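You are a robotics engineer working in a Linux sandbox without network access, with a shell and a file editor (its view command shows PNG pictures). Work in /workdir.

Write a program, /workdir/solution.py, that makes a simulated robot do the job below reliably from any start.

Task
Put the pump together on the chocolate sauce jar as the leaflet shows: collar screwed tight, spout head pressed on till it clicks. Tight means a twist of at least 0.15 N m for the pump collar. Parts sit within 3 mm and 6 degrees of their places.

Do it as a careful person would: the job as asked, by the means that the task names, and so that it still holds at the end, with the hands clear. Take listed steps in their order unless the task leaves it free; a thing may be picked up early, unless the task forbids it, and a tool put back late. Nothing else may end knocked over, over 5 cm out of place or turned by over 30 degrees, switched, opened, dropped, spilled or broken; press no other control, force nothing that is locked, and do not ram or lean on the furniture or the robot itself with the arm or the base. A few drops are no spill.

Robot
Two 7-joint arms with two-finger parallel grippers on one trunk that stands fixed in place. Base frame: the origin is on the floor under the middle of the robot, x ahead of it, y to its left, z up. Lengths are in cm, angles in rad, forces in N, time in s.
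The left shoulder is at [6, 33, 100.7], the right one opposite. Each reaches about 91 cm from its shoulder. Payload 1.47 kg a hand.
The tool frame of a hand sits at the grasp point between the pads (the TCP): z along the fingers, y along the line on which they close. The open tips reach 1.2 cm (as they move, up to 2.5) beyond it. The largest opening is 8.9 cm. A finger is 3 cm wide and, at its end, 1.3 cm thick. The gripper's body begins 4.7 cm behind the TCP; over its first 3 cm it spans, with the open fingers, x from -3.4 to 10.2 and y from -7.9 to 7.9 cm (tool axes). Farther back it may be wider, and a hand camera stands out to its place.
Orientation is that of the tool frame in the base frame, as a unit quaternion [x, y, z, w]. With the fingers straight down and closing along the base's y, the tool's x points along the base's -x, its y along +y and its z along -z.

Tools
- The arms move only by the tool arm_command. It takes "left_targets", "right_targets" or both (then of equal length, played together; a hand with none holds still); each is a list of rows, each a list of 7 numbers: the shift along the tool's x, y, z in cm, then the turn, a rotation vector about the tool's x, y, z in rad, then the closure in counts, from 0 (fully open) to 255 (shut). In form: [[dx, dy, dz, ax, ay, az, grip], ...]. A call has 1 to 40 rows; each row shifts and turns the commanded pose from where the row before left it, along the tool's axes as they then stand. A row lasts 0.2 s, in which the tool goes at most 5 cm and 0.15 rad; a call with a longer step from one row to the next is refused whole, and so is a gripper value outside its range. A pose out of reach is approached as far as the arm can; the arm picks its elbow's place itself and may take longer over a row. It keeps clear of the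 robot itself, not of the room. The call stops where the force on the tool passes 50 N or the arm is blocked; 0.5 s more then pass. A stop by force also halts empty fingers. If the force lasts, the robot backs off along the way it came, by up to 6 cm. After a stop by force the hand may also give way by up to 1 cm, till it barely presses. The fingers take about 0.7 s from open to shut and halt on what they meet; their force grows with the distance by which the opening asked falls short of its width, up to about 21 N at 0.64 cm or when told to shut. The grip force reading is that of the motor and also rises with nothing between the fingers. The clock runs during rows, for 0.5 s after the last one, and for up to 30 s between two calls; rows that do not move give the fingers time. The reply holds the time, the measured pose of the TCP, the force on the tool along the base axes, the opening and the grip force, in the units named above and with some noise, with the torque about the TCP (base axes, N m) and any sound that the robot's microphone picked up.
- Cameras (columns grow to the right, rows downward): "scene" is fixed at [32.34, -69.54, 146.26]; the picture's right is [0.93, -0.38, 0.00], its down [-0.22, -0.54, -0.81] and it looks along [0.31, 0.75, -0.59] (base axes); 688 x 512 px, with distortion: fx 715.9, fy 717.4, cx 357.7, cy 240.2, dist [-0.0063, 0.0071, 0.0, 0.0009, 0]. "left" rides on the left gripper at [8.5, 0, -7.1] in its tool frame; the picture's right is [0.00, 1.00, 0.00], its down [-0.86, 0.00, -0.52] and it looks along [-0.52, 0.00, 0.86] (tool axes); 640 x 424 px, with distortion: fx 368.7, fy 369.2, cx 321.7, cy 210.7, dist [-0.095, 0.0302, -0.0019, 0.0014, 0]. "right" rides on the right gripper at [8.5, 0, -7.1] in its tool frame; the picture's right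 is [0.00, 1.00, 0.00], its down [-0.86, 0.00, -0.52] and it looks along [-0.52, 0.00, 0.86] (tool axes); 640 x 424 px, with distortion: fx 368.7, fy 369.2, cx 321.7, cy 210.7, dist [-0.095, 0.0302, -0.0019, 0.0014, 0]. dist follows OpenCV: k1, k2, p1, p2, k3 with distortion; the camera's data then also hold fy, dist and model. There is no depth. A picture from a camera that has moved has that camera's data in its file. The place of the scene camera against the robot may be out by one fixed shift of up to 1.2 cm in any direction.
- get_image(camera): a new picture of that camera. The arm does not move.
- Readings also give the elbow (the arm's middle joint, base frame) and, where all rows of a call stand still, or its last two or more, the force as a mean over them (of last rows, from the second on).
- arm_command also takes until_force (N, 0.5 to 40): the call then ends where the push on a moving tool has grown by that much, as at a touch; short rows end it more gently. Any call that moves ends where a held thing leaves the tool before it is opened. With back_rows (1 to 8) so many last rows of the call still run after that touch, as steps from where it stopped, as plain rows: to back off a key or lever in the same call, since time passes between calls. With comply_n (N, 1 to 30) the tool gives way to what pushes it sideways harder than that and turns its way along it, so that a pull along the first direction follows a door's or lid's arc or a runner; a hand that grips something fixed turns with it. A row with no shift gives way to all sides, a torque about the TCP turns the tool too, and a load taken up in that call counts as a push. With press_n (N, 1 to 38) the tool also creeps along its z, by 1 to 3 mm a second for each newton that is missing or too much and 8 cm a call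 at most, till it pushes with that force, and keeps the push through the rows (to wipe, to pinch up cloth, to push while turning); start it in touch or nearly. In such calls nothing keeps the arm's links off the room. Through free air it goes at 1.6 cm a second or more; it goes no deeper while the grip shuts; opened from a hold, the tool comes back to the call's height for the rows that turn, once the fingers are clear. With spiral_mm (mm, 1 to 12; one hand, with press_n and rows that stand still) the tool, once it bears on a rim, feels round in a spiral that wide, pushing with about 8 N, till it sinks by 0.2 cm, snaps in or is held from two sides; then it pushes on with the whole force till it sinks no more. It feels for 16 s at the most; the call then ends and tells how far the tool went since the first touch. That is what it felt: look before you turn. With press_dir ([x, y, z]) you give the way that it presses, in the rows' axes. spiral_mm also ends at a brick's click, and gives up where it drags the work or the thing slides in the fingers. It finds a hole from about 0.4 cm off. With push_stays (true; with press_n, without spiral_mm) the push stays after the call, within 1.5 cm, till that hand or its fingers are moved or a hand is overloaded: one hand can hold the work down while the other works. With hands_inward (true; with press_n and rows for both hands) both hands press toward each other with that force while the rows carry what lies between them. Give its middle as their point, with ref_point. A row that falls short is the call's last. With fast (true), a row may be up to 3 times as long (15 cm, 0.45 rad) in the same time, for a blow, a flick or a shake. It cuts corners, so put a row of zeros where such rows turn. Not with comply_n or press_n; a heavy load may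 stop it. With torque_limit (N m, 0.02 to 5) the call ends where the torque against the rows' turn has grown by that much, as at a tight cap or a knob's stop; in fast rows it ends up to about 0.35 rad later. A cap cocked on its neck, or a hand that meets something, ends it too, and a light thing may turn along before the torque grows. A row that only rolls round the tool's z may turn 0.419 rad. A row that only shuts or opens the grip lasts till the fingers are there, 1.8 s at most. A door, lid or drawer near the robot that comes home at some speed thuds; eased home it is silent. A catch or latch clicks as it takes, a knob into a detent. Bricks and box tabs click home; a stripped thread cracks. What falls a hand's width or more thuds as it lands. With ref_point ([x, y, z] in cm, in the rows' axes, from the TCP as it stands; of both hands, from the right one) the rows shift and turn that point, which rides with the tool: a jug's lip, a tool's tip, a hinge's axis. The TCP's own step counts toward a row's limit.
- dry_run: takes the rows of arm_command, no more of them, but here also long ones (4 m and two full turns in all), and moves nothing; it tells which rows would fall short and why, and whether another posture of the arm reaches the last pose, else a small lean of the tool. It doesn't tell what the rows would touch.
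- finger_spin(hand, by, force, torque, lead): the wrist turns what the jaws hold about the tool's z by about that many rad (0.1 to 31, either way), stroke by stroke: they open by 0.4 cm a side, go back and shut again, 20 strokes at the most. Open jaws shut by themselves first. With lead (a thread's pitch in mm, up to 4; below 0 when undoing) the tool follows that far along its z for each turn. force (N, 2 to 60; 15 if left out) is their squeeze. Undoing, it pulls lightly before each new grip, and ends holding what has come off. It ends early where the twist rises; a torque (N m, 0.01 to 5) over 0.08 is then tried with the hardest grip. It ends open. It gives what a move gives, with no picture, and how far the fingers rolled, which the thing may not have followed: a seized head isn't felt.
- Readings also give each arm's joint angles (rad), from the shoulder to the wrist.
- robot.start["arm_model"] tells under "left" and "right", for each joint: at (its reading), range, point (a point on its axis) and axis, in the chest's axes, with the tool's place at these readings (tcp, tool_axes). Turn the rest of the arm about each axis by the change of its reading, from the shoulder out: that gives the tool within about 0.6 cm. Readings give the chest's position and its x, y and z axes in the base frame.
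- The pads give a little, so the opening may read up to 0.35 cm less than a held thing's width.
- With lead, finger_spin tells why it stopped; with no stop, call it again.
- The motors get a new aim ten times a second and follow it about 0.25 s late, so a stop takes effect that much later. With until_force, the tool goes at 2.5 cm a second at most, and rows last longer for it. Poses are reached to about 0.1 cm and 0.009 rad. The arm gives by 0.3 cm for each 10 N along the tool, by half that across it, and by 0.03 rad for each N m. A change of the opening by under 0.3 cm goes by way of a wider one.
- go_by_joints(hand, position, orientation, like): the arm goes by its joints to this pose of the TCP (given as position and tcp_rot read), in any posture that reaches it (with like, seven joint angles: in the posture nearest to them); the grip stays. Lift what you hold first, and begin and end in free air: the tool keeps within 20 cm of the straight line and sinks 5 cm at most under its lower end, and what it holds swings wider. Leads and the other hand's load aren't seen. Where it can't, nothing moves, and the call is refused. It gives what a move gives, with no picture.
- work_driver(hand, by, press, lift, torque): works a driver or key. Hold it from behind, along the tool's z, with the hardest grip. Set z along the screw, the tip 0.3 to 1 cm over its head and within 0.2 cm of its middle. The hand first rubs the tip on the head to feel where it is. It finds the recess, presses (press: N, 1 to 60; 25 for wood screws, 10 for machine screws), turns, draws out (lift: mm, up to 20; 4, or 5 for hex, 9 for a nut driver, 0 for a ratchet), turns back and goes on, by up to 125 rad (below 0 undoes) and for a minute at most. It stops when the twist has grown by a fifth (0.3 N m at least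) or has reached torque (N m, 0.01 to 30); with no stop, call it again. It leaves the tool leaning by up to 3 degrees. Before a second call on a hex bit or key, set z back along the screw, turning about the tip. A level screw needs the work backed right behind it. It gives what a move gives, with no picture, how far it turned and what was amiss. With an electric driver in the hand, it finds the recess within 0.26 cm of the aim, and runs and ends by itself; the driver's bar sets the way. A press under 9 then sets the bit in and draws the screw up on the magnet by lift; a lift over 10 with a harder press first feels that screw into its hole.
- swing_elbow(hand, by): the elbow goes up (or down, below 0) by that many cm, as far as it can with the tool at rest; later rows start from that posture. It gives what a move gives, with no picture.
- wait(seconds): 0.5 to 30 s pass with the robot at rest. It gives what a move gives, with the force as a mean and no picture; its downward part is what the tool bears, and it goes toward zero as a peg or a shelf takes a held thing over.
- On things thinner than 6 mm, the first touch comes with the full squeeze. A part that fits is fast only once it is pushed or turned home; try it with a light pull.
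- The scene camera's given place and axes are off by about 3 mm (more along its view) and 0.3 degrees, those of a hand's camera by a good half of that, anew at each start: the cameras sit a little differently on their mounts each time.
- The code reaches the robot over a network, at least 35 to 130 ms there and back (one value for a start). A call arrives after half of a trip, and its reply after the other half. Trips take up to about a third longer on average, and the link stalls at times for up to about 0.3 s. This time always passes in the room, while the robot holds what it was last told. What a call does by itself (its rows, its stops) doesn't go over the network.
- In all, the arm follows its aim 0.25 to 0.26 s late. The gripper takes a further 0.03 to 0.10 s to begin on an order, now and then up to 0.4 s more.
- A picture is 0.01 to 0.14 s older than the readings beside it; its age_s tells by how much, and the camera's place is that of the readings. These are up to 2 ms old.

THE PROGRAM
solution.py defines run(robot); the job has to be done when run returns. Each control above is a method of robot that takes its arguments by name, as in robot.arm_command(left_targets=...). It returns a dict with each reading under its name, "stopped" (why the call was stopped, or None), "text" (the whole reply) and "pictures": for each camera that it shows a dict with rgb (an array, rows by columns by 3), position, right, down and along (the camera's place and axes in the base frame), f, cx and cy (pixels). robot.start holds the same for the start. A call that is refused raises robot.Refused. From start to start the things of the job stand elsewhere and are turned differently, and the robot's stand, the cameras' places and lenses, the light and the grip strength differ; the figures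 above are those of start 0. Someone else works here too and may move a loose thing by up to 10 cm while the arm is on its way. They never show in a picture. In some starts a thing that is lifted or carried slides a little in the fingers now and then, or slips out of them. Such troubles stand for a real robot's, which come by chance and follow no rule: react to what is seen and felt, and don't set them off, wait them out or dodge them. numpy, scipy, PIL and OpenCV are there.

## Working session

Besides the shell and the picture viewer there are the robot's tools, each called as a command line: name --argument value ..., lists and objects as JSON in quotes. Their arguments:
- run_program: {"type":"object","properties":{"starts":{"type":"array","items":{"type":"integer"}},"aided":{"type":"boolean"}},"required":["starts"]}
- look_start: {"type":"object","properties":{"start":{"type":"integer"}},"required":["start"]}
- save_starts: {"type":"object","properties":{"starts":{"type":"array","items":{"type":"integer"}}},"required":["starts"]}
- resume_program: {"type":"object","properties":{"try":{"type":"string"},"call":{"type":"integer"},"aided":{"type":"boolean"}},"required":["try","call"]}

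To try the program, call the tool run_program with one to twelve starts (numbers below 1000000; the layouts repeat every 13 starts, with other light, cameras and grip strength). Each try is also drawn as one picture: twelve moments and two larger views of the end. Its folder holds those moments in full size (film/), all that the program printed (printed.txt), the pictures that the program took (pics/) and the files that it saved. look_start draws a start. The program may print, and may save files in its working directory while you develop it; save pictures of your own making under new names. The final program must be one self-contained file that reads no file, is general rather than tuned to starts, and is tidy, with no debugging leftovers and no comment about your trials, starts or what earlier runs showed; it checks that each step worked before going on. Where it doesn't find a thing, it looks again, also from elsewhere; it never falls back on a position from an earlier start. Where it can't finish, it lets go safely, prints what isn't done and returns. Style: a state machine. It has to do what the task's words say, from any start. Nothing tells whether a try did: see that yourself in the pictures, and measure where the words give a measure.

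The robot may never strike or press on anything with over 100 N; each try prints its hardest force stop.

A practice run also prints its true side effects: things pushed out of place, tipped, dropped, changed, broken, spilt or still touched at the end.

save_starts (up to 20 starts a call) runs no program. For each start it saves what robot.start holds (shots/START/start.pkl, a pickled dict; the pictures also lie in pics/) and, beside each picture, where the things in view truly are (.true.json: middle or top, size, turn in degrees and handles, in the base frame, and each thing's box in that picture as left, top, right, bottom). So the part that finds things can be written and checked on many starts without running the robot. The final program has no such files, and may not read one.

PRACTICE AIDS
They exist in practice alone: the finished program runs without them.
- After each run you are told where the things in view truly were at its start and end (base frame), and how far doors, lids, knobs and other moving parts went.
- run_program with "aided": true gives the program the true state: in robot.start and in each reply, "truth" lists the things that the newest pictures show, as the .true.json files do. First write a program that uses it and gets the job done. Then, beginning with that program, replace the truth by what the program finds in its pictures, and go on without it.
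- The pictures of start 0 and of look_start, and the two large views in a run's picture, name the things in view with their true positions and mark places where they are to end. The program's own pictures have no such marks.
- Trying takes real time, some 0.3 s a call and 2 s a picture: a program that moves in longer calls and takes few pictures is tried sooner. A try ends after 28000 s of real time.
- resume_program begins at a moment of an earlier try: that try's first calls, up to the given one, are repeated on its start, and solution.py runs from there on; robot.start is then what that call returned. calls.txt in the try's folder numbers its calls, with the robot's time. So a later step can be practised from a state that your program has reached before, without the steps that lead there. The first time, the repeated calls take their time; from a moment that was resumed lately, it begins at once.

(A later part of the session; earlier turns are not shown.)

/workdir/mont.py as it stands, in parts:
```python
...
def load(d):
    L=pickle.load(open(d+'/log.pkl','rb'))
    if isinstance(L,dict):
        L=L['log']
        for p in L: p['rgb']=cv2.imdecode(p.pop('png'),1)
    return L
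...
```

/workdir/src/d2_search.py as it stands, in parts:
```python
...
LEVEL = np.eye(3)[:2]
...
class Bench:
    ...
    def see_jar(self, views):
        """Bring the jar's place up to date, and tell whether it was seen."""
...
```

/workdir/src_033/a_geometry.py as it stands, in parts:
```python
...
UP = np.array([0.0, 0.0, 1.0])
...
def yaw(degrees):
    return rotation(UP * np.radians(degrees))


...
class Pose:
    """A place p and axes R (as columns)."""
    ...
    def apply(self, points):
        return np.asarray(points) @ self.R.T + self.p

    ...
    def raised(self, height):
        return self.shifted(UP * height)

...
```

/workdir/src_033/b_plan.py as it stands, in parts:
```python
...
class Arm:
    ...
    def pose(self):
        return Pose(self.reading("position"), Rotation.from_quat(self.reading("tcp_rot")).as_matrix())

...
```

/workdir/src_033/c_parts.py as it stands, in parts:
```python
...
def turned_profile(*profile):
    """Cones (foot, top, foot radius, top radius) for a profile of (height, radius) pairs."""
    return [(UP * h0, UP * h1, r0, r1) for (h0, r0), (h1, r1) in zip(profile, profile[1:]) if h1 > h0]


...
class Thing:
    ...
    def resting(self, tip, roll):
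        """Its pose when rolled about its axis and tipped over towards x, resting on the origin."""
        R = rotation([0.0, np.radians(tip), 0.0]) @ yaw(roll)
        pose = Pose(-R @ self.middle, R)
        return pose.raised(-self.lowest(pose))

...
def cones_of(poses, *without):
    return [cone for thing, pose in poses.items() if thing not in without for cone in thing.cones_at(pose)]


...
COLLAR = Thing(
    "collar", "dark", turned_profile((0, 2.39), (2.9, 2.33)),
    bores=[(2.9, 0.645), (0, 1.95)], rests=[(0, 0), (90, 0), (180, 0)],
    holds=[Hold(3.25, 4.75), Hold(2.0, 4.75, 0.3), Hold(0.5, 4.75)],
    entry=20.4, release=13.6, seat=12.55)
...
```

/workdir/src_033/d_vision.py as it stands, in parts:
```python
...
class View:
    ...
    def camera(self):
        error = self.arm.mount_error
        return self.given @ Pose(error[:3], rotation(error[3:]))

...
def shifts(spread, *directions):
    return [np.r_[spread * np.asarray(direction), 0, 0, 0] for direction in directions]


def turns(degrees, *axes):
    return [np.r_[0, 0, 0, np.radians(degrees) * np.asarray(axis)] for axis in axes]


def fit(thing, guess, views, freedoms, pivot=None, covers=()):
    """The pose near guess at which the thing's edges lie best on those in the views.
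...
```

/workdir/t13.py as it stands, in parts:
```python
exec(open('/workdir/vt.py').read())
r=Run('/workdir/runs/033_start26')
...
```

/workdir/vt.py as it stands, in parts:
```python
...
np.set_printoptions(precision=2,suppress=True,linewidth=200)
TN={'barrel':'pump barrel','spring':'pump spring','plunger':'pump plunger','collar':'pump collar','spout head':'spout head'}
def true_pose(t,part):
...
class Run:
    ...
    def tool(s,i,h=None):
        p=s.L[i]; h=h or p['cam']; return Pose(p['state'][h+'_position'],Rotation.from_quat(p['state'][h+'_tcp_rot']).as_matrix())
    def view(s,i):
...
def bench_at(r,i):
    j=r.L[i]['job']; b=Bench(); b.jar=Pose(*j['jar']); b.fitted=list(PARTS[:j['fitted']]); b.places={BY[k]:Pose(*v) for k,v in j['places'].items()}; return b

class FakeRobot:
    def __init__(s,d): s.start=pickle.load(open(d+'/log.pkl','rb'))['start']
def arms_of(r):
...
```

View /workdir/v/a.png

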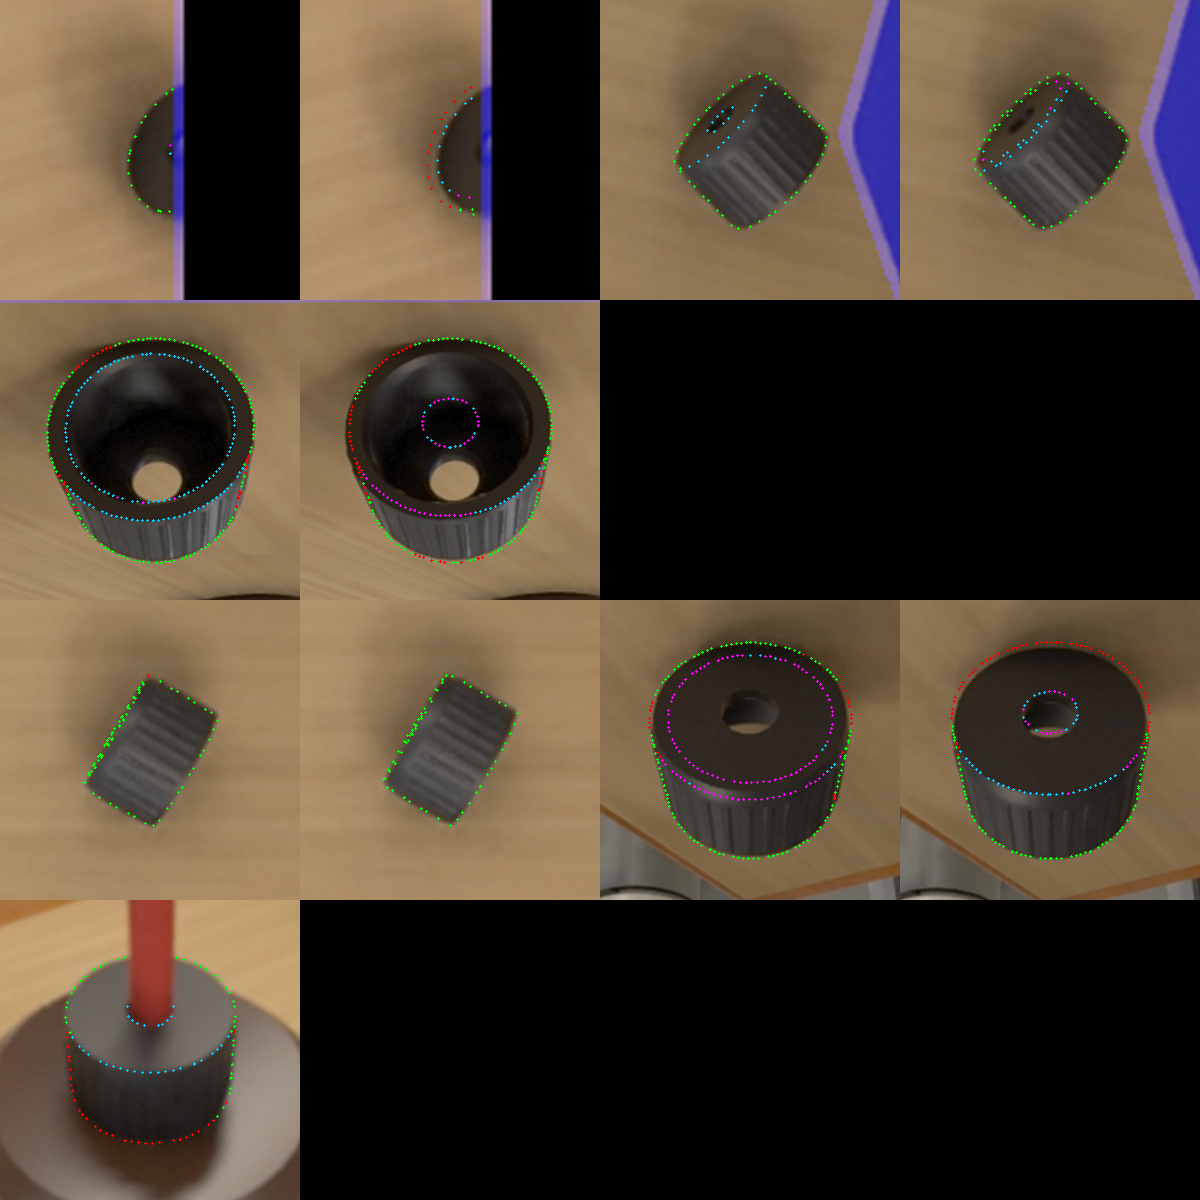

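```bash
cd /workdir && cat > t14.py <<'E'
exec(open('/workdir/vt.py').read())
M={'now':COLLAR,'ch':replace(COLLAR,cones=turned_profile((0,2.39),(2.78,2.39),(2.9,2.26))),'t':replace(COLLAR,cones=turned_profile((0,2.38),(2.9,2.29)))}
out=[]
for d in sorted(glob.glob('/workdir/runs/03[0-3]_start*'))[int(sys.argv[1])::2]:
  if not os.path.exists(d+'/log.pkl'): continue
  r=Run(d); cnt=Counter()
  for i,L in enumerate(r.L):
    if not L['job']['jar'] or not L['job']['mount']['left'].any(): continue
    t=L['truth'].get('pump collar')
    if not t: continue
    b=bench_at(r,i)
    if L['tag']=='check' and len(b.fitted)==3:
      v=r.view(i)
      if not b.see_jar([v]): continue
      on='pump collar' in L['seen'] and t['centre'][2]>88 and t['centre'][2]<90.5
      row=[]
      for C in M.values():
        f=max((fit(C,b.jar.raised(h),[v],shifts(.4,UP)+shifts(.15,v.camera.R[:,0]),covers=cones_of(b.poses,COLLAR)) for h in (C.seat,C.seat+.9)),key=lambda f:f.quality)
        row+=[f.support,f.detail,f.pose.p[2]+1.45-t['centre'][2]]
      out.append(('on' if on else 'off',d[-11:],i,row))
    elif L['tag'] in('pick','survey') and 'pump collar' in L['seen'] and t['centre'][2]<78 and not L['job']['loads']:
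      near=np.linalg.norm(r.tool(i).p-t['centre'])<11; kind=int(round(t['tilt']/90))*90
      if abs(t['tilt']-kind)>8: continue
      cnt[near,kind]+=1
      if cnt[near,kind]>(1 if kind==0 and not near else 3): continue
      v=r.view(i); row=[]
      for C in M.values():
        fs=[]
        for P in ([Pose([*t['centre'][:2],b.floor])@C.resting(k,0) for k in (kind,180-kind)] if kind!=90 else [Pose([*t['centre'][:2],b.floor],yaw(t['yaw']+k))@C.resting(90,0) for k in(-90,90)]):
          fs.append(fit(C,P,[v],shifts(.4,*LEVEL)+(turns(6,UP) if kind==90 else []),P.apply(C.middle),cones_of(b.poses,COLLAR)))
        row+=[fs[0].support,fs[0].detail,fs[1].support,fs[1].detail]
      if fs[0].traces and len(fs[0].traces[0].points)>40: out.append((('near' if near else 'far')+str(kind),d[-11:],i,row))
pickle.dump(out,open('/tmp/C%s'%sys.argv[1],'wb'))
E
(python3 t14.py 0 & python3 t14.py 1; wait) 2>&1 | tail; python3 - <<'E'
import pickle,numpy as np
np.set_printoptions(precision=2,suppress=True,linewidth=200)
O=pickle.load(open('/tmp/C0','rb'))+pickle.load(open('/tmp/C1','rb'))
for k in sorted({o[0] for o in O}):
    A=np.array([o[3] for o in O if o[0]==k]); print(k,len(A))
    if '90' in k:
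        for o in O:
            if o[0]==k: print('   ',o[1],o[2],np.array(o[3]))
    else:
        for q in (0,10,50,100): print('  ',q,np.percentile(A,q,axis=0))
E
```

```text
far0 11
   0 [0.77 0.54 0.56 0.18 0.98 0.39 0.8  0.   0.87 0.46 0.65 0.18]
   10 [0.82 0.72 0.68 0.21 0.98 0.47 0.84 0.02 0.91 0.78 0.67 0.18]
   50 [0.98 0.86 0.82 0.3  1.   0.52 0.99 0.21 0.98 0.86 0.81 0.23]
   100 [1.   1.   1.   0.64 1.   0.67 1.   0.59 1.   1.   1.   0.64]
far180 5
   0 [0.84 0.77 0.68 0.48 0.83 0.77 0.75 0.39 0.84 0.77 0.69 0.26]
   10 [0.85 0.8  0.73 0.5  0.84 0.79 0.77 0.4  0.85 0.8  0.72 0.3 ]
   50 [0.94 0.85 0.94 0.64 0.9  0.85 0.94 0.49 0.96 0.85 0.9  0.45]
   100 [1.   0.98 1.   0.83 1.   0.98 0.97 0.55 1.   0.98 0.96 0.64]
far90 3
    032_start23 65 [0.97 0.   0.93 0.08 0.92 0.08 0.95 0.17 0.93 0.08 0.97 0.08]
    032_start10 46 [1.   0.17 1.   0.08 0.99 0.08 0.99 0.42 1.   0.17 1.   0.  ]
    033_start26 32 [1.   1.   1.   0.84 0.98 0.94 0.99 0.88 0.98 1.   0.96 0.92]
near0 44
   0 [0.82 0.88 0.04 0.   0.46 0.53 0.   0.   0.83 0.87 0.02 0.  ]
   10 [0.98 1.   0.44 0.   0.52 0.62 0.44 0.   0.97 1.   0.48 0.  ]
   50 [1.   1.   0.51 0.   0.58 0.67 0.51 0.   1.   1.   0.56 0.  ]
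   100 [1.   1.   0.64 0.79 0.66 0.89 0.64 0.76 1.   1.   0.67 0.79]
near180 5
   0 [0.59 0.9  0.43 0.33 0.77 0.89 0.8  0.36 0.75 0.9  0.2  0.05]
   10 [0.61 0.91 0.46 0.41 0.77 0.91 0.81 0.36 0.77 0.91 0.25 0.07]
   50 [0.67 0.93 0.52 0.55 0.81 0.94 0.93 0.38 0.8  0.93 0.41 0.45]
   100 [0.7  0.97 0.58 0.65 0.89 0.97 0.95 0.41 0.84 0.97 0.73 0.64]
near90 6
    032_start23 66 [0.53 0.77 0.28 0.45 0.79 0.64 0.35 0.47 0.74 0.92 0.47 0.23]
    032_start10 47 [0.68 0.23 0.84 0.7  0.83 0.18 0.79 0.7  0.6  0.23 0.86 0.69]
    032_start10 48 [0.66 0.18 0.77 0.72 0.76 0.06 0.84 0.58 0.61 0.17 0.69 0.92]
    032_start10 52 [0.82 0.03 0.64 0.65 0.34 0.4  0.86 0.63 0.71 0.12 0.82 0.89]
    033_start26 33 [0.8  0.96 0.62 0.38 0.86 0.94 0.87 0.41 0.72 0.93 0.68 0.32]
    033_start26 48 [0.83 0.09 0.56 0.71 0.85 0.1  0.87 0.61 0.8  0.1  0.86 0.89]
off 23
   0 [ 0.13  0.38 12.31  0.11  0.28 12.29  0.13  0.41 12.29]
   10 [ 0.16  0.41 13.27  0.13  0.33 13.28  0.16  0.42 13.25]
   50 [ 0.18  0.46 87.98  0.15  0.35 88.06  0.17  0.49 87.98]
   100 [ 0.2   0.53 88.02  0.17  0.43 88.16  0.2   0.54 87.99]
on 47
   0 [ 0.55  0.94 -0.05  0.61  0.54 -0.05  0.54  0.94 -0.05]
   10 [ 0.62  0.97 -0.04  0.64  0.57 -0.04  0.6   0.97 -0.04]
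   50 [ 0.72  1.   -0.    0.74  0.6  -0.    0.72  1.   -0.01]
   100 [0.92 1.   0.05 0.89 0.64 0.04 0.95 1.   0.04]
```

```bash
cd /workdir && cat ends.py; for n in 030 031 032 033; do python3 ends.py $n; done 2>&1 | cut -c1-120; grep -A110 "STATE SCREW" runs/033_start31/trace.txt | cut -c1-210 | head -112
```

```text
import sys,glob,pickle,numpy as np
for d in sorted(glob.glob('/workdir/runs/%s_start*'%sys.argv[1])):
    L=pickle.load(open(d+'/log.pkl','rb'))['log']; T=L[-1]['truth']; J=T['chocolate sauce jar']; H=T['spout head']; J0=[l['truth']['chocolate sauce jar'] for l in L if 'chocolate sauce jar' in l['truth']][0]
    print(d.split('start')[1],'jar %.0f %.1fcm head-jar %.0f'%(J['yaw']+90,np.linalg.norm(np.subtract(J['centre'],J0['centre'])),H['yaw']-J['yaw']),end=' | ')
1 jar 0 0.0cm head-jar -51 | 10 jar 0 0.0cm head-jar -52 | 11 jar 0 0.0cm head-jar 125 | 12 jar 0 0.0cm head-jar 134 | 1
STATE SCREW collar call 260
  #261 t=365.4 arm_c r 1  [58.53 -8.93 95.94] az 24.5 tilt 75.0 F [0.9, -0.3, -0.4] M [-0.01, 0.01, 0.0] w 6.68 0.0
  #262 t=366.9 go_by r 0  [60.77 -2.48 99.  ] az 37.3 tilt 77.9 F [0.5, 0.3, -0.9] M [0.0, -0.01, 0.0] w 6.68 0.0 q [-0.61  0.95  1.32  2.33  0.12 -0.87 -0.88]
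  #263 t=367.9 go_by r 0  [ 61.83   2.34 102.05] az 49.1 tilt 79.6 F [-0.7, 0.6, -0.8] M [0.02, -0.02, -0.03] w 6.68 0.0 q [-0.62  1.    1.36  2.21 -0.04 -0.6  -0.83]
  #264 t=369.0 go_by r 0  [ 62.34   5.3  104.33] az 59.4 tilt 78.8 F [0.6, -0.6, 0.1] M [-0.01, 0.01, 0.01] w 6.68 0.1 q [-0.63  1.06  1.41  2.08 -0.13 -0.31 -0.84]
  #265 t=370.1 go_by r 0  [ 62.99   6.21 105.06] az 66.7 tilt 74.2 F [-0.2, 0.0, 0.1] M [0.0, -0.02, 0.01] w 6.68 0.0 q [-0.63  1.1   1.42  1.94 -0.45 -0.03 -0.62]
  #266 t=371.1 go_by r 0  [ 64.42   5.07 104.13] az 71.0 tilt 66.4 F [0.3, -0.2, -1.1] M [0.01, 0.01, 0.06] w 6.68 0.1 q [-0.63  1.12  1.44  1.81 -0.52  0.24 -0.63]
  #267 t=372.2 go_by r 0  [ 66.6    1.67 101.72] az 72.2 tilt 56.3 F [-0.1, 0.6, -0.2] M [0.0, -0.04, -0.01] w 6.68 0.1 q [-0.64  1.15  1.46  1.69 -0.68  0.51 -0.57]
  #268 t=373.2 go_by r 0  [69.5  -4.09 98.44] az 69.5 tilt 44.2 F [0.4, -0.8, -0.8] M [0.01, 0.03, 0.0] w 6.68 0.1 q [-0.64  1.18  1.47  1.56 -0.83  0.77 -0.5 ]
  #269 t=374.0 arm_c r 1  [69.51 -4.09 98.42] az 69.5 tilt 44.0 F [0.1, -0.7, 0.0] M [-0.02, 0.03, -0.01] w 6.68 0.1
  #270 t=377.4 arm_c r 7 {'until_force': 5} [69.42 -4.05 91.46] az 69.4 tilt 44.2 F [-1.0, -0.2, 0.5] M [-0.03, -0.02, 0.0] w 6.68 0.0
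  #271 t=378.5 arm_c r 3  [69.52 -3.94 93.05] az 69.4 tilt 44.1 F [-0.1, 0.0, 0.9] M [0.0, 0.01, 0.03] w 6.68 0.1
  #272 pic 28 right screw
  > see_jar True [69.48 -4.11 74.78] ERR [-0.12 -0.11  0.03] tilt 0/0 yaw 180/-180 cpu 0.2
  #273 t=379.9 arm_c r 2  [69.46 -4.06 91.33] az 69.5 tilt 43.7 F [-0.6, -0.2, -0.2] M [0.02, 0.0, -0.02] w 6.68 0.0
  #274 t=381.3 arm_c r 1  [69.5  -4.1  91.37] az 69.6 tilt 43.8 F [2.6, 0.8, 0.3] M [0.01, 0.02, 0.02] w 4.77 25.1
  #275 t=385.1 arm_c r 16 {'torque_limit': 0.13} [69.49 -4.29 91.33] az -20.4 tilt 44.1 F [-0.6, 1.5, 0.3] M [-0.04, -0.07, 0.01] w 4.77 24.8
  #276 t=386.2 arm_c r 1  [69.5  -4.29 91.41] az -20.4 tilt 44.1 F [-0.7, -0.8, -0.2] M [-0.02, 0.03, 0.01] w 6.68 0.1
  #277 t=389.6 arm_c r 14  [69.54 -4.21 92.86] az 69.5 tilt 44.0 F [-0.4, 0.5, 0.5] M [0.01, -0.01, -0.04] w 6.68 0.1
  #278 t=390.6 arm_c r 2  [69.49 -4.01 91.28] az 69.4 tilt 43.8 F [0.3, -0.5, -0.3] M [-0.03, 0.0, -0.01] w 6.68 0.2
  #279 t=392.0 arm_c r 1  [69.62 -4.08 91.35] az 69.6 tilt 43.8 F [2.9, -1.0, -0.2] M [0.01, 0.02, -0.01] w 4.76 24.6
  #280 t=395.8 arm_c r 16 {'torque_limit': 0.13} [69.5  -4.35 91.27] az -20.5 tilt 43.9 F [-0.2, -4.4, 0.2] M [0.05, -0.07, 0.02] w 4.76 24.7
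  #281 t=397.1 arm_c r 1  [69.49 -4.36 91.26] az -20.6 tilt 43.9 F [-0.1, 0.5, -0.5] M [0.0, -0.01, 0.0] w 6.7 0.0
  #282 t=400.5 arm_c r 14  [69.46 -4.09 92.87] az 69.6 tilt 43.9 F [-0.6, 0.7, 0.3] M [0.01, -0.01, -0.01] w 6.7 0.0
  #283 t=401.4 arm_c r 2  [69.44 -4.05 91.19] az 69.5 tilt 43.6 F [0.1, -0.3, 0.5] M [0.02, 0.01, 0.02] w 6.7 0.0
  #284 t=402.9 arm_c r 1  [69.41 -3.98 91.27] az 69.5 tilt 43.8 F [-4.8, -0.8, 0.1] M [-0.04, -0.06, -0.08] w 4.75 24.8
  #285 t=406.7 arm_c r 16 {'torque_limit': 0.13} [69.54 -4.29 91.21] az -20.8 tilt 43.8 F [-1.2, -1.9, -1.3] M [0.06, -0.12, 0.03] w 4.75 24.8
  #286 t=407.6 arm_c r 1  [69.44 -4.07 91.31] az -20.9 tilt 43.8 F [0.1, 0.1, -0.2] M [0.01, 0.01, -0.01] w 6.68 0.1
  #287 t=411.0 arm_c r 14  [69.38 -4.23 92.79] az 69.6 tilt 44.1 F [-0.1, -0.8, -0.5] M [-0.04, 0.03, 0.01] w 6.68 0.0
  #288 pic 29 right screw
  > see_jar True [69.17 -4.22 74.78] ERR [-0.13 -0.02  0.03] tilt 0/0 yaw 180/177 cpu 0.3
  #289 t=412.5 arm_c r 2  [69.22 -4.2  91.31] az 69.0 tilt 44.0 F [-0.3, 0.0, 0.2] M [-0.02, 0.03, -0.03] w 6.68 0.1
  #290 t=414.1 arm_c r 1  [69.24 -4.2  91.35] az 69.4 tilt 43.9 F [-2.2, -2.5, 1.0] M [-0.06, 0.06, -0.04] w 4.78 25.1
  #291 t=417.9 arm_c r 16 {'torque_limit': 0.13} [69.16 -4.05 91.26] az -20.6 tilt 44.0 F [2.0, 0.1, 0.4] M [0.27, -0.03, 0.04] w 4.78 24.9
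  #292 t=418.9 arm_c r 1  [69.14 -4.04 91.28] az -20.8 tilt 43.9 F [-0.2, 0.1, 0.8] M [0.01, 0.0, -0.01] w 6.67 0.1
  #293 t=422.2 arm_c r 14  [69.2  -4.22 92.8 ] az 69.2 tilt 43.7 F [-0.9, 0.3, 0.4] M [-0.02, 0.02, -0.02] w 6.67 0.1
  #294 t=423.2 arm_c r 2  [69.07 -4.16 91.09] az 69.7 tilt 44.2 F [-0.7, 0.3, -0.2] M [-0.02, 0.01, -0.02] w 6.67 0.1
  #295 t=424.9 arm_c r 1  [69.13 -4.24 91.08] az 69.6 tilt 44.2 F [0.1, -2.7, 0.4] M [-0.02, -0.03, 0.0] w 4.8 24.6
  #296 t=428.6 arm_c r 16 {'torque_limit': 0.13} [69.3  -4.17 91.02] az -20.4 tilt 43.9 F [1.1, 0.1, -0.2] M [0.02, 0.02, -0.03] w 4.8 24.5
  #297 t=429.6 arm_c r 1  [69.19 -4.07 91.02] az -20.4 tilt 43.9 F [-0.2, -0.2, -0.1] M [0.01, -0.06, 0.01] w 6.7 0.1
  #298 t=432.9 arm_c r 14  [69.22 -4.11 92.63] az 69.5 tilt 44.0 F [0.0, -0.1, 0.1] M [0.0, 0.02, 0.0] w 6.7 0.1
  #299 t=433.9 arm_c r 2  [69.02 -4.22 90.9 ] az 69.5 tilt 44.0 F [-0.4, 0.8, -0.4] M [-0.01, 0.02, -0.02] w 6.7 0.1
  #300 t=434.9 arm_c r 2  [69.23 -4.25 91.18] az 69.5 tilt 44.0 F [-0.8, 0.1, 0.3] M [0.01, 0.02, -0.02] w 6.7 0.1
  #301 t=436.3 arm_c r 1  [69.35 -4.34 91.25] az 69.6 tilt 43.9 F [2.4, -0.7, 1.7] M [-0.01, 0.05, -0.01] w 4.79 24.8
  #302 t=440.1 arm_c r 16 {'torque_limit': 0.13} [69.3  -4.17 91.17] az -20.3 tilt 44.1 F [-1.9, 1.0, -0.5] M [0.03, 0.0, 0.02] w 4.79 25.4
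  #303 t=441.2 arm_c r 1  [69.31 -4.21 91.23] az -20.3 tilt 44.1 F [0.5, 1.1, -0.2] M [0.0, -0.02, 0.02] w 6.64 0.0
  #304 t=444.6 arm_c r 14  [69.31 -4.21 92.77] az 69.5 tilt 44.1 F [-0.1, 0.1, 0.0] M [0.02, -0.02, -0.01] w 6.64 0.0
  #305 pic 30 right screw
  > see_jar True [69.31 -4.26 74.78] ERR [-0.09 -0.06  0.03] tilt 0/0 yaw 180/171 cpu 0.2
  #306 t=445.8 arm_c r 2  [69.17 -4.22 91.08] az 69.6 tilt 43.8 F [0.1, 0.0, -0.4] M [0.01, -0.02, 0.02] w 6.64 0.2
  #307 t=447.5 arm_c r 1  [69.28 -4.28 91.18] az 69.4 tilt 43.9 F [2.3, 0.8, 1.6] M [0.0, 0.05, 0.02] w 4.77 24.9
  #308 t=451.2 arm_c r 16 {'torque_limit': 0.13} [69.27 -4.14 91.08] az -20.4 tilt 43.9 F [1.5, 3.7, 2.8] M [0.05, -0.02, 0.0] w 4.77 24.9
  #309 t=453.2 arm_c r 1  [69.27 -4.15 91.07] az -20.8 tilt 43.9 F [0.2, -0.5, 0.0] M [0.01, -0.04, 0.0] w 6.68 0.2
  #310 t=456.6 arm_c r 14  [69.29 -4.23 92.38] az 69.5 tilt 44.1 F [0.6, -0.2, -0.1] M [0.02, 0.05, 0.0] w 6.68 0.0
  #311 t=457.6 arm_c r 2  [69.51 -4.43 90.91] az 69.4 tilt 43.6 F [0.5, 0.5, 0.7] M [0.0, 0.02, 0.01] w 6.68 0.2
  #312 t=458.5 arm_c r 2  [69.28 -4.26 90.99] az 69.5 tilt 44.1 F [0.9, 0.5, -0.9] M [-0.03, 0.0, 0.02] w 6.68 0.1
  #313 t=460.0 arm_c r 1  [69.31 -4.28 91.01] az 69.6 tilt 44.1 F [0.0, -1.3, 0.1] M [0.0, 0.01, -0.01] w 4.78 24.9
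  #314 t=463.7 arm_c r 16 {'torque_limit': 0.13} [69.18 -4.18 90.94] az -20.5 tilt 44.1 F [2.3, 2.0, -0.3] M [-0.06, 0.04, 0.0] w 4.78 24.5
  #315 t=464.7 arm_c r 1  [69.08 -4.18 90.95] az -20.5 tilt 44.1 F [-1.0, 0.7, -0.1] M [0.0, 0.0, 0.02] w 6.67 0.1
  #316 t=468.0 arm_c r 14  [69.1  -4.19 92.59] az 69.6 tilt 44.1 F [0.2, -0.3, -0.2] M [0.02, -0.02, 0.02] w 6.67 0.2
  #317 t=469.0 arm_c r 2  [69.33 -4.22 90.86] az 69.5 tilt 43.9 F [-0.3, 0.5, 0.1] M [-0.02, 0.02, 0.03] w 6.67 0.1
  #318 t=470.5 arm_c r 1  [69.3  -4.2  90.89] az 69.6 tilt 44.1 F [-0.2, 1.8, 0.4] M [0.01, -0.01, 0.03] w 4.78 24.5
  #319 t=474.6 arm_c r 16 {'torque_limit': 0.13} [69.43 -4.18 90.83] az -20.7 tilt 44.2 F [2.3, 2.3, 1.3] M [0.0, 0.06, 0.02] w 4.78 25.0
  #320 t=475.6 arm_c r 1  [69.39 -4.2  90.7 ] az -20.7 tilt 44.2 F [-0.1, 1.1, -0.2] M [0.02, 0.02, 0.01] w 6.69 0.1
  #321 t=478.9 arm_c r 14  [69.34 -4.26 92.31] az 69.5 tilt 44.0 F [-0.1, 0.7, -0.2] M [0.02, 0.02, 0.01] w 6.69 0.1
  #322 pic 31 right screw
  > see_jar True [69.39 -4.25 74.78] ERR [-0.11 -0.05  0.03] tilt 0/0 yaw 180/169 cpu 0.2
  #323 t=480.2 arm_c r 2  [69.29 -4.36 90.65] az 69.4 tilt 44.0 F [-0.1, 0.0, 0.7] M [0.02, 0.02, -0.03] w 6.69 0.1
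  #324 t=481.7 arm_c r 1  [69.36 -4.34 90.73] az 69.4 tilt 44.0 F [0.6, -3.0, 3.1] M [-0.01, 0.04, 0.03] w 4.8 25.4
  #325 t=485.8 arm_c r 16 {'torque_limit': 0.13} [69.41 -4.27 90.67] az -20.7 tilt 44.3 F [1.8, 0.5, -0.9] M [0.01, 0.0, -0.03] w 4.8 25.0
  #326 t=486.8 arm_c r 1  [69.3  -4.19 90.78] az -20.7 tilt 44.3 F [0.2, -0.8, 0.6] M [0.02, 0.03, 0.01] w 6.69 0.1
  #327 t=490.3 arm_c r 14  [69.48 -4.28 92.24] az 69.5 tilt 44.0 F [-1.3, -1.3, 0.7] M [0.03, -0.01, -0.01] w 6.69 0.0
  #328 t=491.4 arm_c r 2  [69.32 -4.13 90.82] az 69.4 tilt 43.8 F [0.4, 0.7, -1.3] M [-0.01, -0.02, -0.02] w 6.69 0.1
  #329 t=493.1 arm_c r 1  [69.48 -4.29 90.88] az 69.0 tilt 43.9 F [4.1, 0.4, 0.7] M [-0.04, 0.03, 0.05] w 4.78 24.7
  #330 t=496.8 arm_c r 16 {'torque_limit': 0.13} [69.49 -4.33 90.81] az -20.6 tilt 44.2 F [4.4, -1.5, 1.1] M [0.03, 0.07, 0.03] w 4.78 24.9
  #331 t=497.8 arm_c r 1  [69.28 -4.26 90.75] az -20.6 tilt 44.2 F [0.0, 0.3, -0.2] M [0.02, -0.02, 0.02] w 6.68 0.1
  #332 t=501.1 arm_c r 14  [69.39 -4.21 92.19] az 69.5 tilt 43.8 F [0.1, 0.5, 0.9] M [-0.01, -0.01, 0.0] w 6.68 0.0
  #333 t=502.1 arm_c r 2  [69.3  -4.22 90.64] az 69.5 tilt 44.5 F [-0.2, 0.2, -0.6] M [0.01, 0.06, 0.02] w 6.68 0.1
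  #334 t=503.7 arm_c r 1  [69.38 -4.3  90.72] az 69.3 tilt 44.3 F [1.9, -0.8, 1.6] M [0.01, 0.02, 0.0] w 4.73 24.8
  #335 t=504.7 arm_c r 2 {'torque_limit': 0.13} [69.38 -4.3  90.71] az 59.3 tilt 44.4 F [2.8, 0.4, 2.0] M [-0.01, -0.01, 0.0] w 4.73 24.9
  #336 t=505.9 arm_c r 1  [69.35 -4.3  90.64] az 59.3 tilt 44.0 F [-0.5, 0.4, 0.3] M [-0.02, -0.01, -0.02] w 6.68 0.1
  #337 t=507.4 arm_c r 4  [69.31 -4.28 92.27] az 69.4 tilt 44.4 F [-0.1, 0.1, 0.0] M [-0.03, 0.0, -0.03] w 6.68 0.1
  #338 pic 32 right screw
  > see_jar True [69.33 -4.38 74.78] ERR [-0.07 -0.08  0.03] tilt 0/0 yaw 180/166 cpu 0.2
  #339 t=508.6 arm_c r 2  [69.45 -4.24 90.43] az 69.4 tilt 43.7 F [0.1, -0.2, -0.8] M [0.01, 0.0, 0.0] w 6.68 0.0
  #340 t=509.6 arm_c r 2  [69.29 -4.4  90.55] az 69.7 tilt 44.1 F [0.9, -0.4, -0.1] M [0.0, 0.0, 0.01] w 6.68 0.0
  #341 t=511.3 arm_c r 1  [69.33 -4.41 90.6 ] az 69.7 tilt 44.0 F [-0.2, -2.6, 0.1] M [0.04, -0.01, -0.02] w 4.7 25.1
  #342 t=512.8 arm_c r 5 {'press_n': 14} [69.34 -4.41 90.59] az 69.7 tilt 44.4 F [-5.4, -5.2, 14.3] M [-0.1, 0.25, 0.01] w 4.7 24.7
  #343 t=521.4 arm_c r 40 {'torque_limit': 0.22, 'press_n': 14} [69.33 -4.23 90.52] az 2.1 tilt 45.0 F [-4.1, -1.3, 14.8] M [-0.02, -0.06, 0.02] w 4.7 24.7
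  #344 t=522.8 arm_c r 1  [69.32 -4.23 90.51] az 2.1 tilt 45.0 F [0.1, 0.1, 0.0] M [0.0, -0.03, 0.0] w 6.64 0.1
  #345 t=525.5 arm_c r 11  [69.26 -4.46 90.88] az 69.2 tilt 43.4 F [0.3, 0.5, 0.2] M [0.01, -0.02, -0.04] w 6.64 0.1
  #346 t=526.5 arm_c r 2  [69.35 -4.46 90.64] az 69.1 tilt 44.1 F [0.1, -0.1, -1.4] M [-0.04, 0.01, -0.01] w 6.64 0.0
  #347 t=527.9 arm_c r 1  [69.37 -4.47 90.68] az 69.6 tilt 44.1 F [-0.6, 0.6, -0.6] M [-0.06, -0.01, 0.02] w 4.65 25.2
  #348 t=529.5 arm_c r 5 {'press_n': 14} [69.38 -4.47 90.67] az 69.6 tilt 44.4 F [-6.6, -5.0, 15.4] M [-0.06, 0.23, 0.01] w 4.65 24.3
  #349 t=535.2 arm_c r 40 {'torque_limit': 0.22, 'press_n': 14} [69.38 -4.22 90.61] az 33.4 tilt 44.8 F [-1.2, -0.1, 0.1] M [-0.03, 0.08, -0.16] w 4.65 24.9 stopped in row 22 (right hand): the torque grew by th
  #350 t=536.2 arm_c r 1  [69.39 -4.22 90.62] az 33.4 tilt 44.8 F [-0.2, 0.6, -0.3] M [0.03, 0.0, 0.02] w 6.67 0.1
  #351 t=538.1 arm_c r 7  [69.46 -4.42 92.19] az 69.6 tilt 44.1 F [0.1, -0.9, 0.3] M [0.02, -0.04, -0.02] w 6.67 0.1
  #352 t=539.1 arm_c r 2  [69.21 -4.31 90.62] az 69.5 tilt 44.0 F [0.8, 0.2, -0.4] M [-0.01, 0.01, 0.0] w 6.67 0.0
  #353 t=540.7 arm_c r 1  [69.34 -4.42 90.68] az 69.4 tilt 44.1 F [2.6, -1.6, 1.3] M [-0.01, -0.22, 0.03] w 4.7 25.3
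  #354 t=542.3 arm_c r 5 {'press_n': 14} [69.35 -4.42 90.68] az 69.3 tilt 44.3 F [-4.6, -5.3, 13.8] M [-0.05, 0.01, -0.06] w 4.7 24.9
  #355 t=545.0 arm_c r 18 {'torque_limit': 0.22, 'press_n': 14} [69.32 -4.31 90.62] az 65.9 tilt 44.3 F [0.8, -0.9, -0.3] M [0.09, 0.07, -0.14] w 4.69 24.1 stopped in row 7 (right hand): the torque grew by the 
  #356 t=546.0 arm_c r 1  [69.32 -4.31 90.61] az 65.9 tilt 44.3 F [1.0, 0.2, -0.8] M [0.02, 0.02, 0.01] w 6.74 0.1
  #357 t=547.3 arm_c r 4  [69.45 -4.3  97.59] az 65.9 tilt 44.3 F [-0.2, -0.6, -0.1] M [0.0, 0.02, -0.02] w 6.74 0.1
STATE CHECK collar call 357
  #358 t=549.0 go_by r 0  [ 64.93 -10.67  99.14] az 60.8 tilt 42.1 F [-0.2, 0.4, -0.8] M [0.01, 0.0, 0.01] w 6.74 0.0 q [-0.89  0.81  1.37  1.83 -0.29  0.65 -0.61]
  #359 t=550.2 go_by r 0  [ 60.33 -16.97 100.67] az 53.5 tilt 41.1 F [0.1, 0.7, -0.1] M [-0.02, 0.04, -0.05] w 6.74 0.1 q [-1.2   0.92  1.61  1.98 -0.44  0.78 -0.37]
  #360 t=551.3 go_by r 0  [ 55.76 -23.21 102.18] az 44.0 tilt 38.7 F [0.2, -0.2, 0.0] M [0.01, 0.01, -0.03] w 6.74 0.1 q [-1.5   0.97  1.8   2.13 -0.5   0.89 -0.2 ]
  #361 t=552.4 go_by r 0  [ 51.14 -29.5  103.78] az 32.1 tilt 34.5 F [-0.3, 0.1, 0.8] M [0.0, -0.02, -0.05] w 6.74 0.1 q [-1.78  1.06  2.    2.27 -0.64  0.99  0.02]
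  #362 t=553.5 go_by r 0  [ 46.55 -35.7  105.24] az 17.1 tilt 30.0 F [-0.4, -0.1, 0.0] M [-0.02, 0.03, -0.01] w 6.74 0.0 q [-2.06  1.13  2.2   2.4  -0.77  1.09  0.24]
  #363 t=554.7 go_by r 0  [ 42.02 -42.07 106.78] az 0.4 tilt 30.1 F [-0.1, -0.5, -0.2] M [-0.02, 0.01, 0.01] w 6.74 0.1 q [-2.35  1.17  2.41  2.52 -0.87  1.17  0.42]
  #364 t=555.4 arm_c r 1  [ 42.04 -41.97 106.8 ] az 0.0 tilt 30.1 F [0.4, 0.3, 0.5] M [-0.01, -0.01, 0.01] w 6.74 0.1
```

```bash
cd /workdir && for n in 030 031 032 033; do python3 ends.py $n; echo; done 2>&1 | tr '|' '\n' | awk 'NF>3{printf "%s:%s ",$1,$3}'; echo; awk 'length>120{print FILENAME": "FNR": "length}' src/*.py; cat inject.py
```

```text
1:0 10:0 11:0 12:0 13:0 2:0 3:0 4:0 5:0 7:0 8:0 9:0 12:0 2:-10 5:-7 9:-8 1:0 10:-3 11:-6 13:-15 23:-8 3:-6 4:-8 6:-7 7:-5 8:0 23:-8 26:-10 27:-10 28:-5 29:-3 30:-7 31:-15 32:-9 33:-4 34:-5 35:-8 36:-3 
src/d2_search.py: 90: 125
src/d2_search.py: 91: 122
src/d2_search.py: 197: 126
src/d3_choice.py: 61: 121
src/d3_choice.py: 134: 121
src/d3_choice.py: 166: 125
src/d_vision.py: 99: 121
src/e_job.py: 231: 121
# practice only: lets go of parts in mid-carry
RNG=None; PLAN={}; DROPS=Counter()
CHANCE=0.8; MOST=1
def HOOK(name,k):
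    global RNG
    if RNG is None: RNG=np.random.default_rng(int(abs(SPY.start['left_position'][0]*1000+SPY.start['right_position'][1]*77777))+SEED)
    arm=JOB.arm
    if not arm.load or SPY.tag not in('carry','align') or name=='get_image': return
    part=arm.load.part
    if id(arm.load) not in PLAN:
        PLAN[id(arm.load)]=[arm.load,RNG.uniform(1,26) if DROPS[part]<MOST and RNG.random()<CHANCE else 1e9]
    plan=PLAN[id(arm.load)]; grip=int(255*(1-(arm.load.width+.9)/FULL_OPENING))
    rows=k.get(arm.hand+'_targets')
    if rows:
        for i,row in enumerate(rows):
            plan[1]-=np.linalg.norm(row[:3])
            if plan[1]<0: row[6]=grip
    elif name=='go_by_joints' and k['hand']==arm.hand:
        plan[1]-=max(2,np.linalg.norm(arm.pose.p-k['position']))
        if plan[1]<0: SPY.r.arm_command(**{arm.hand+'_targets':[[0,0,0,0,0,0,grip]]})
    if plan[1]<0: DROPS[part]+=1; print('   !! INJECT',part.name,arm.pose.p); PATH.append('*')
SEED=1
```

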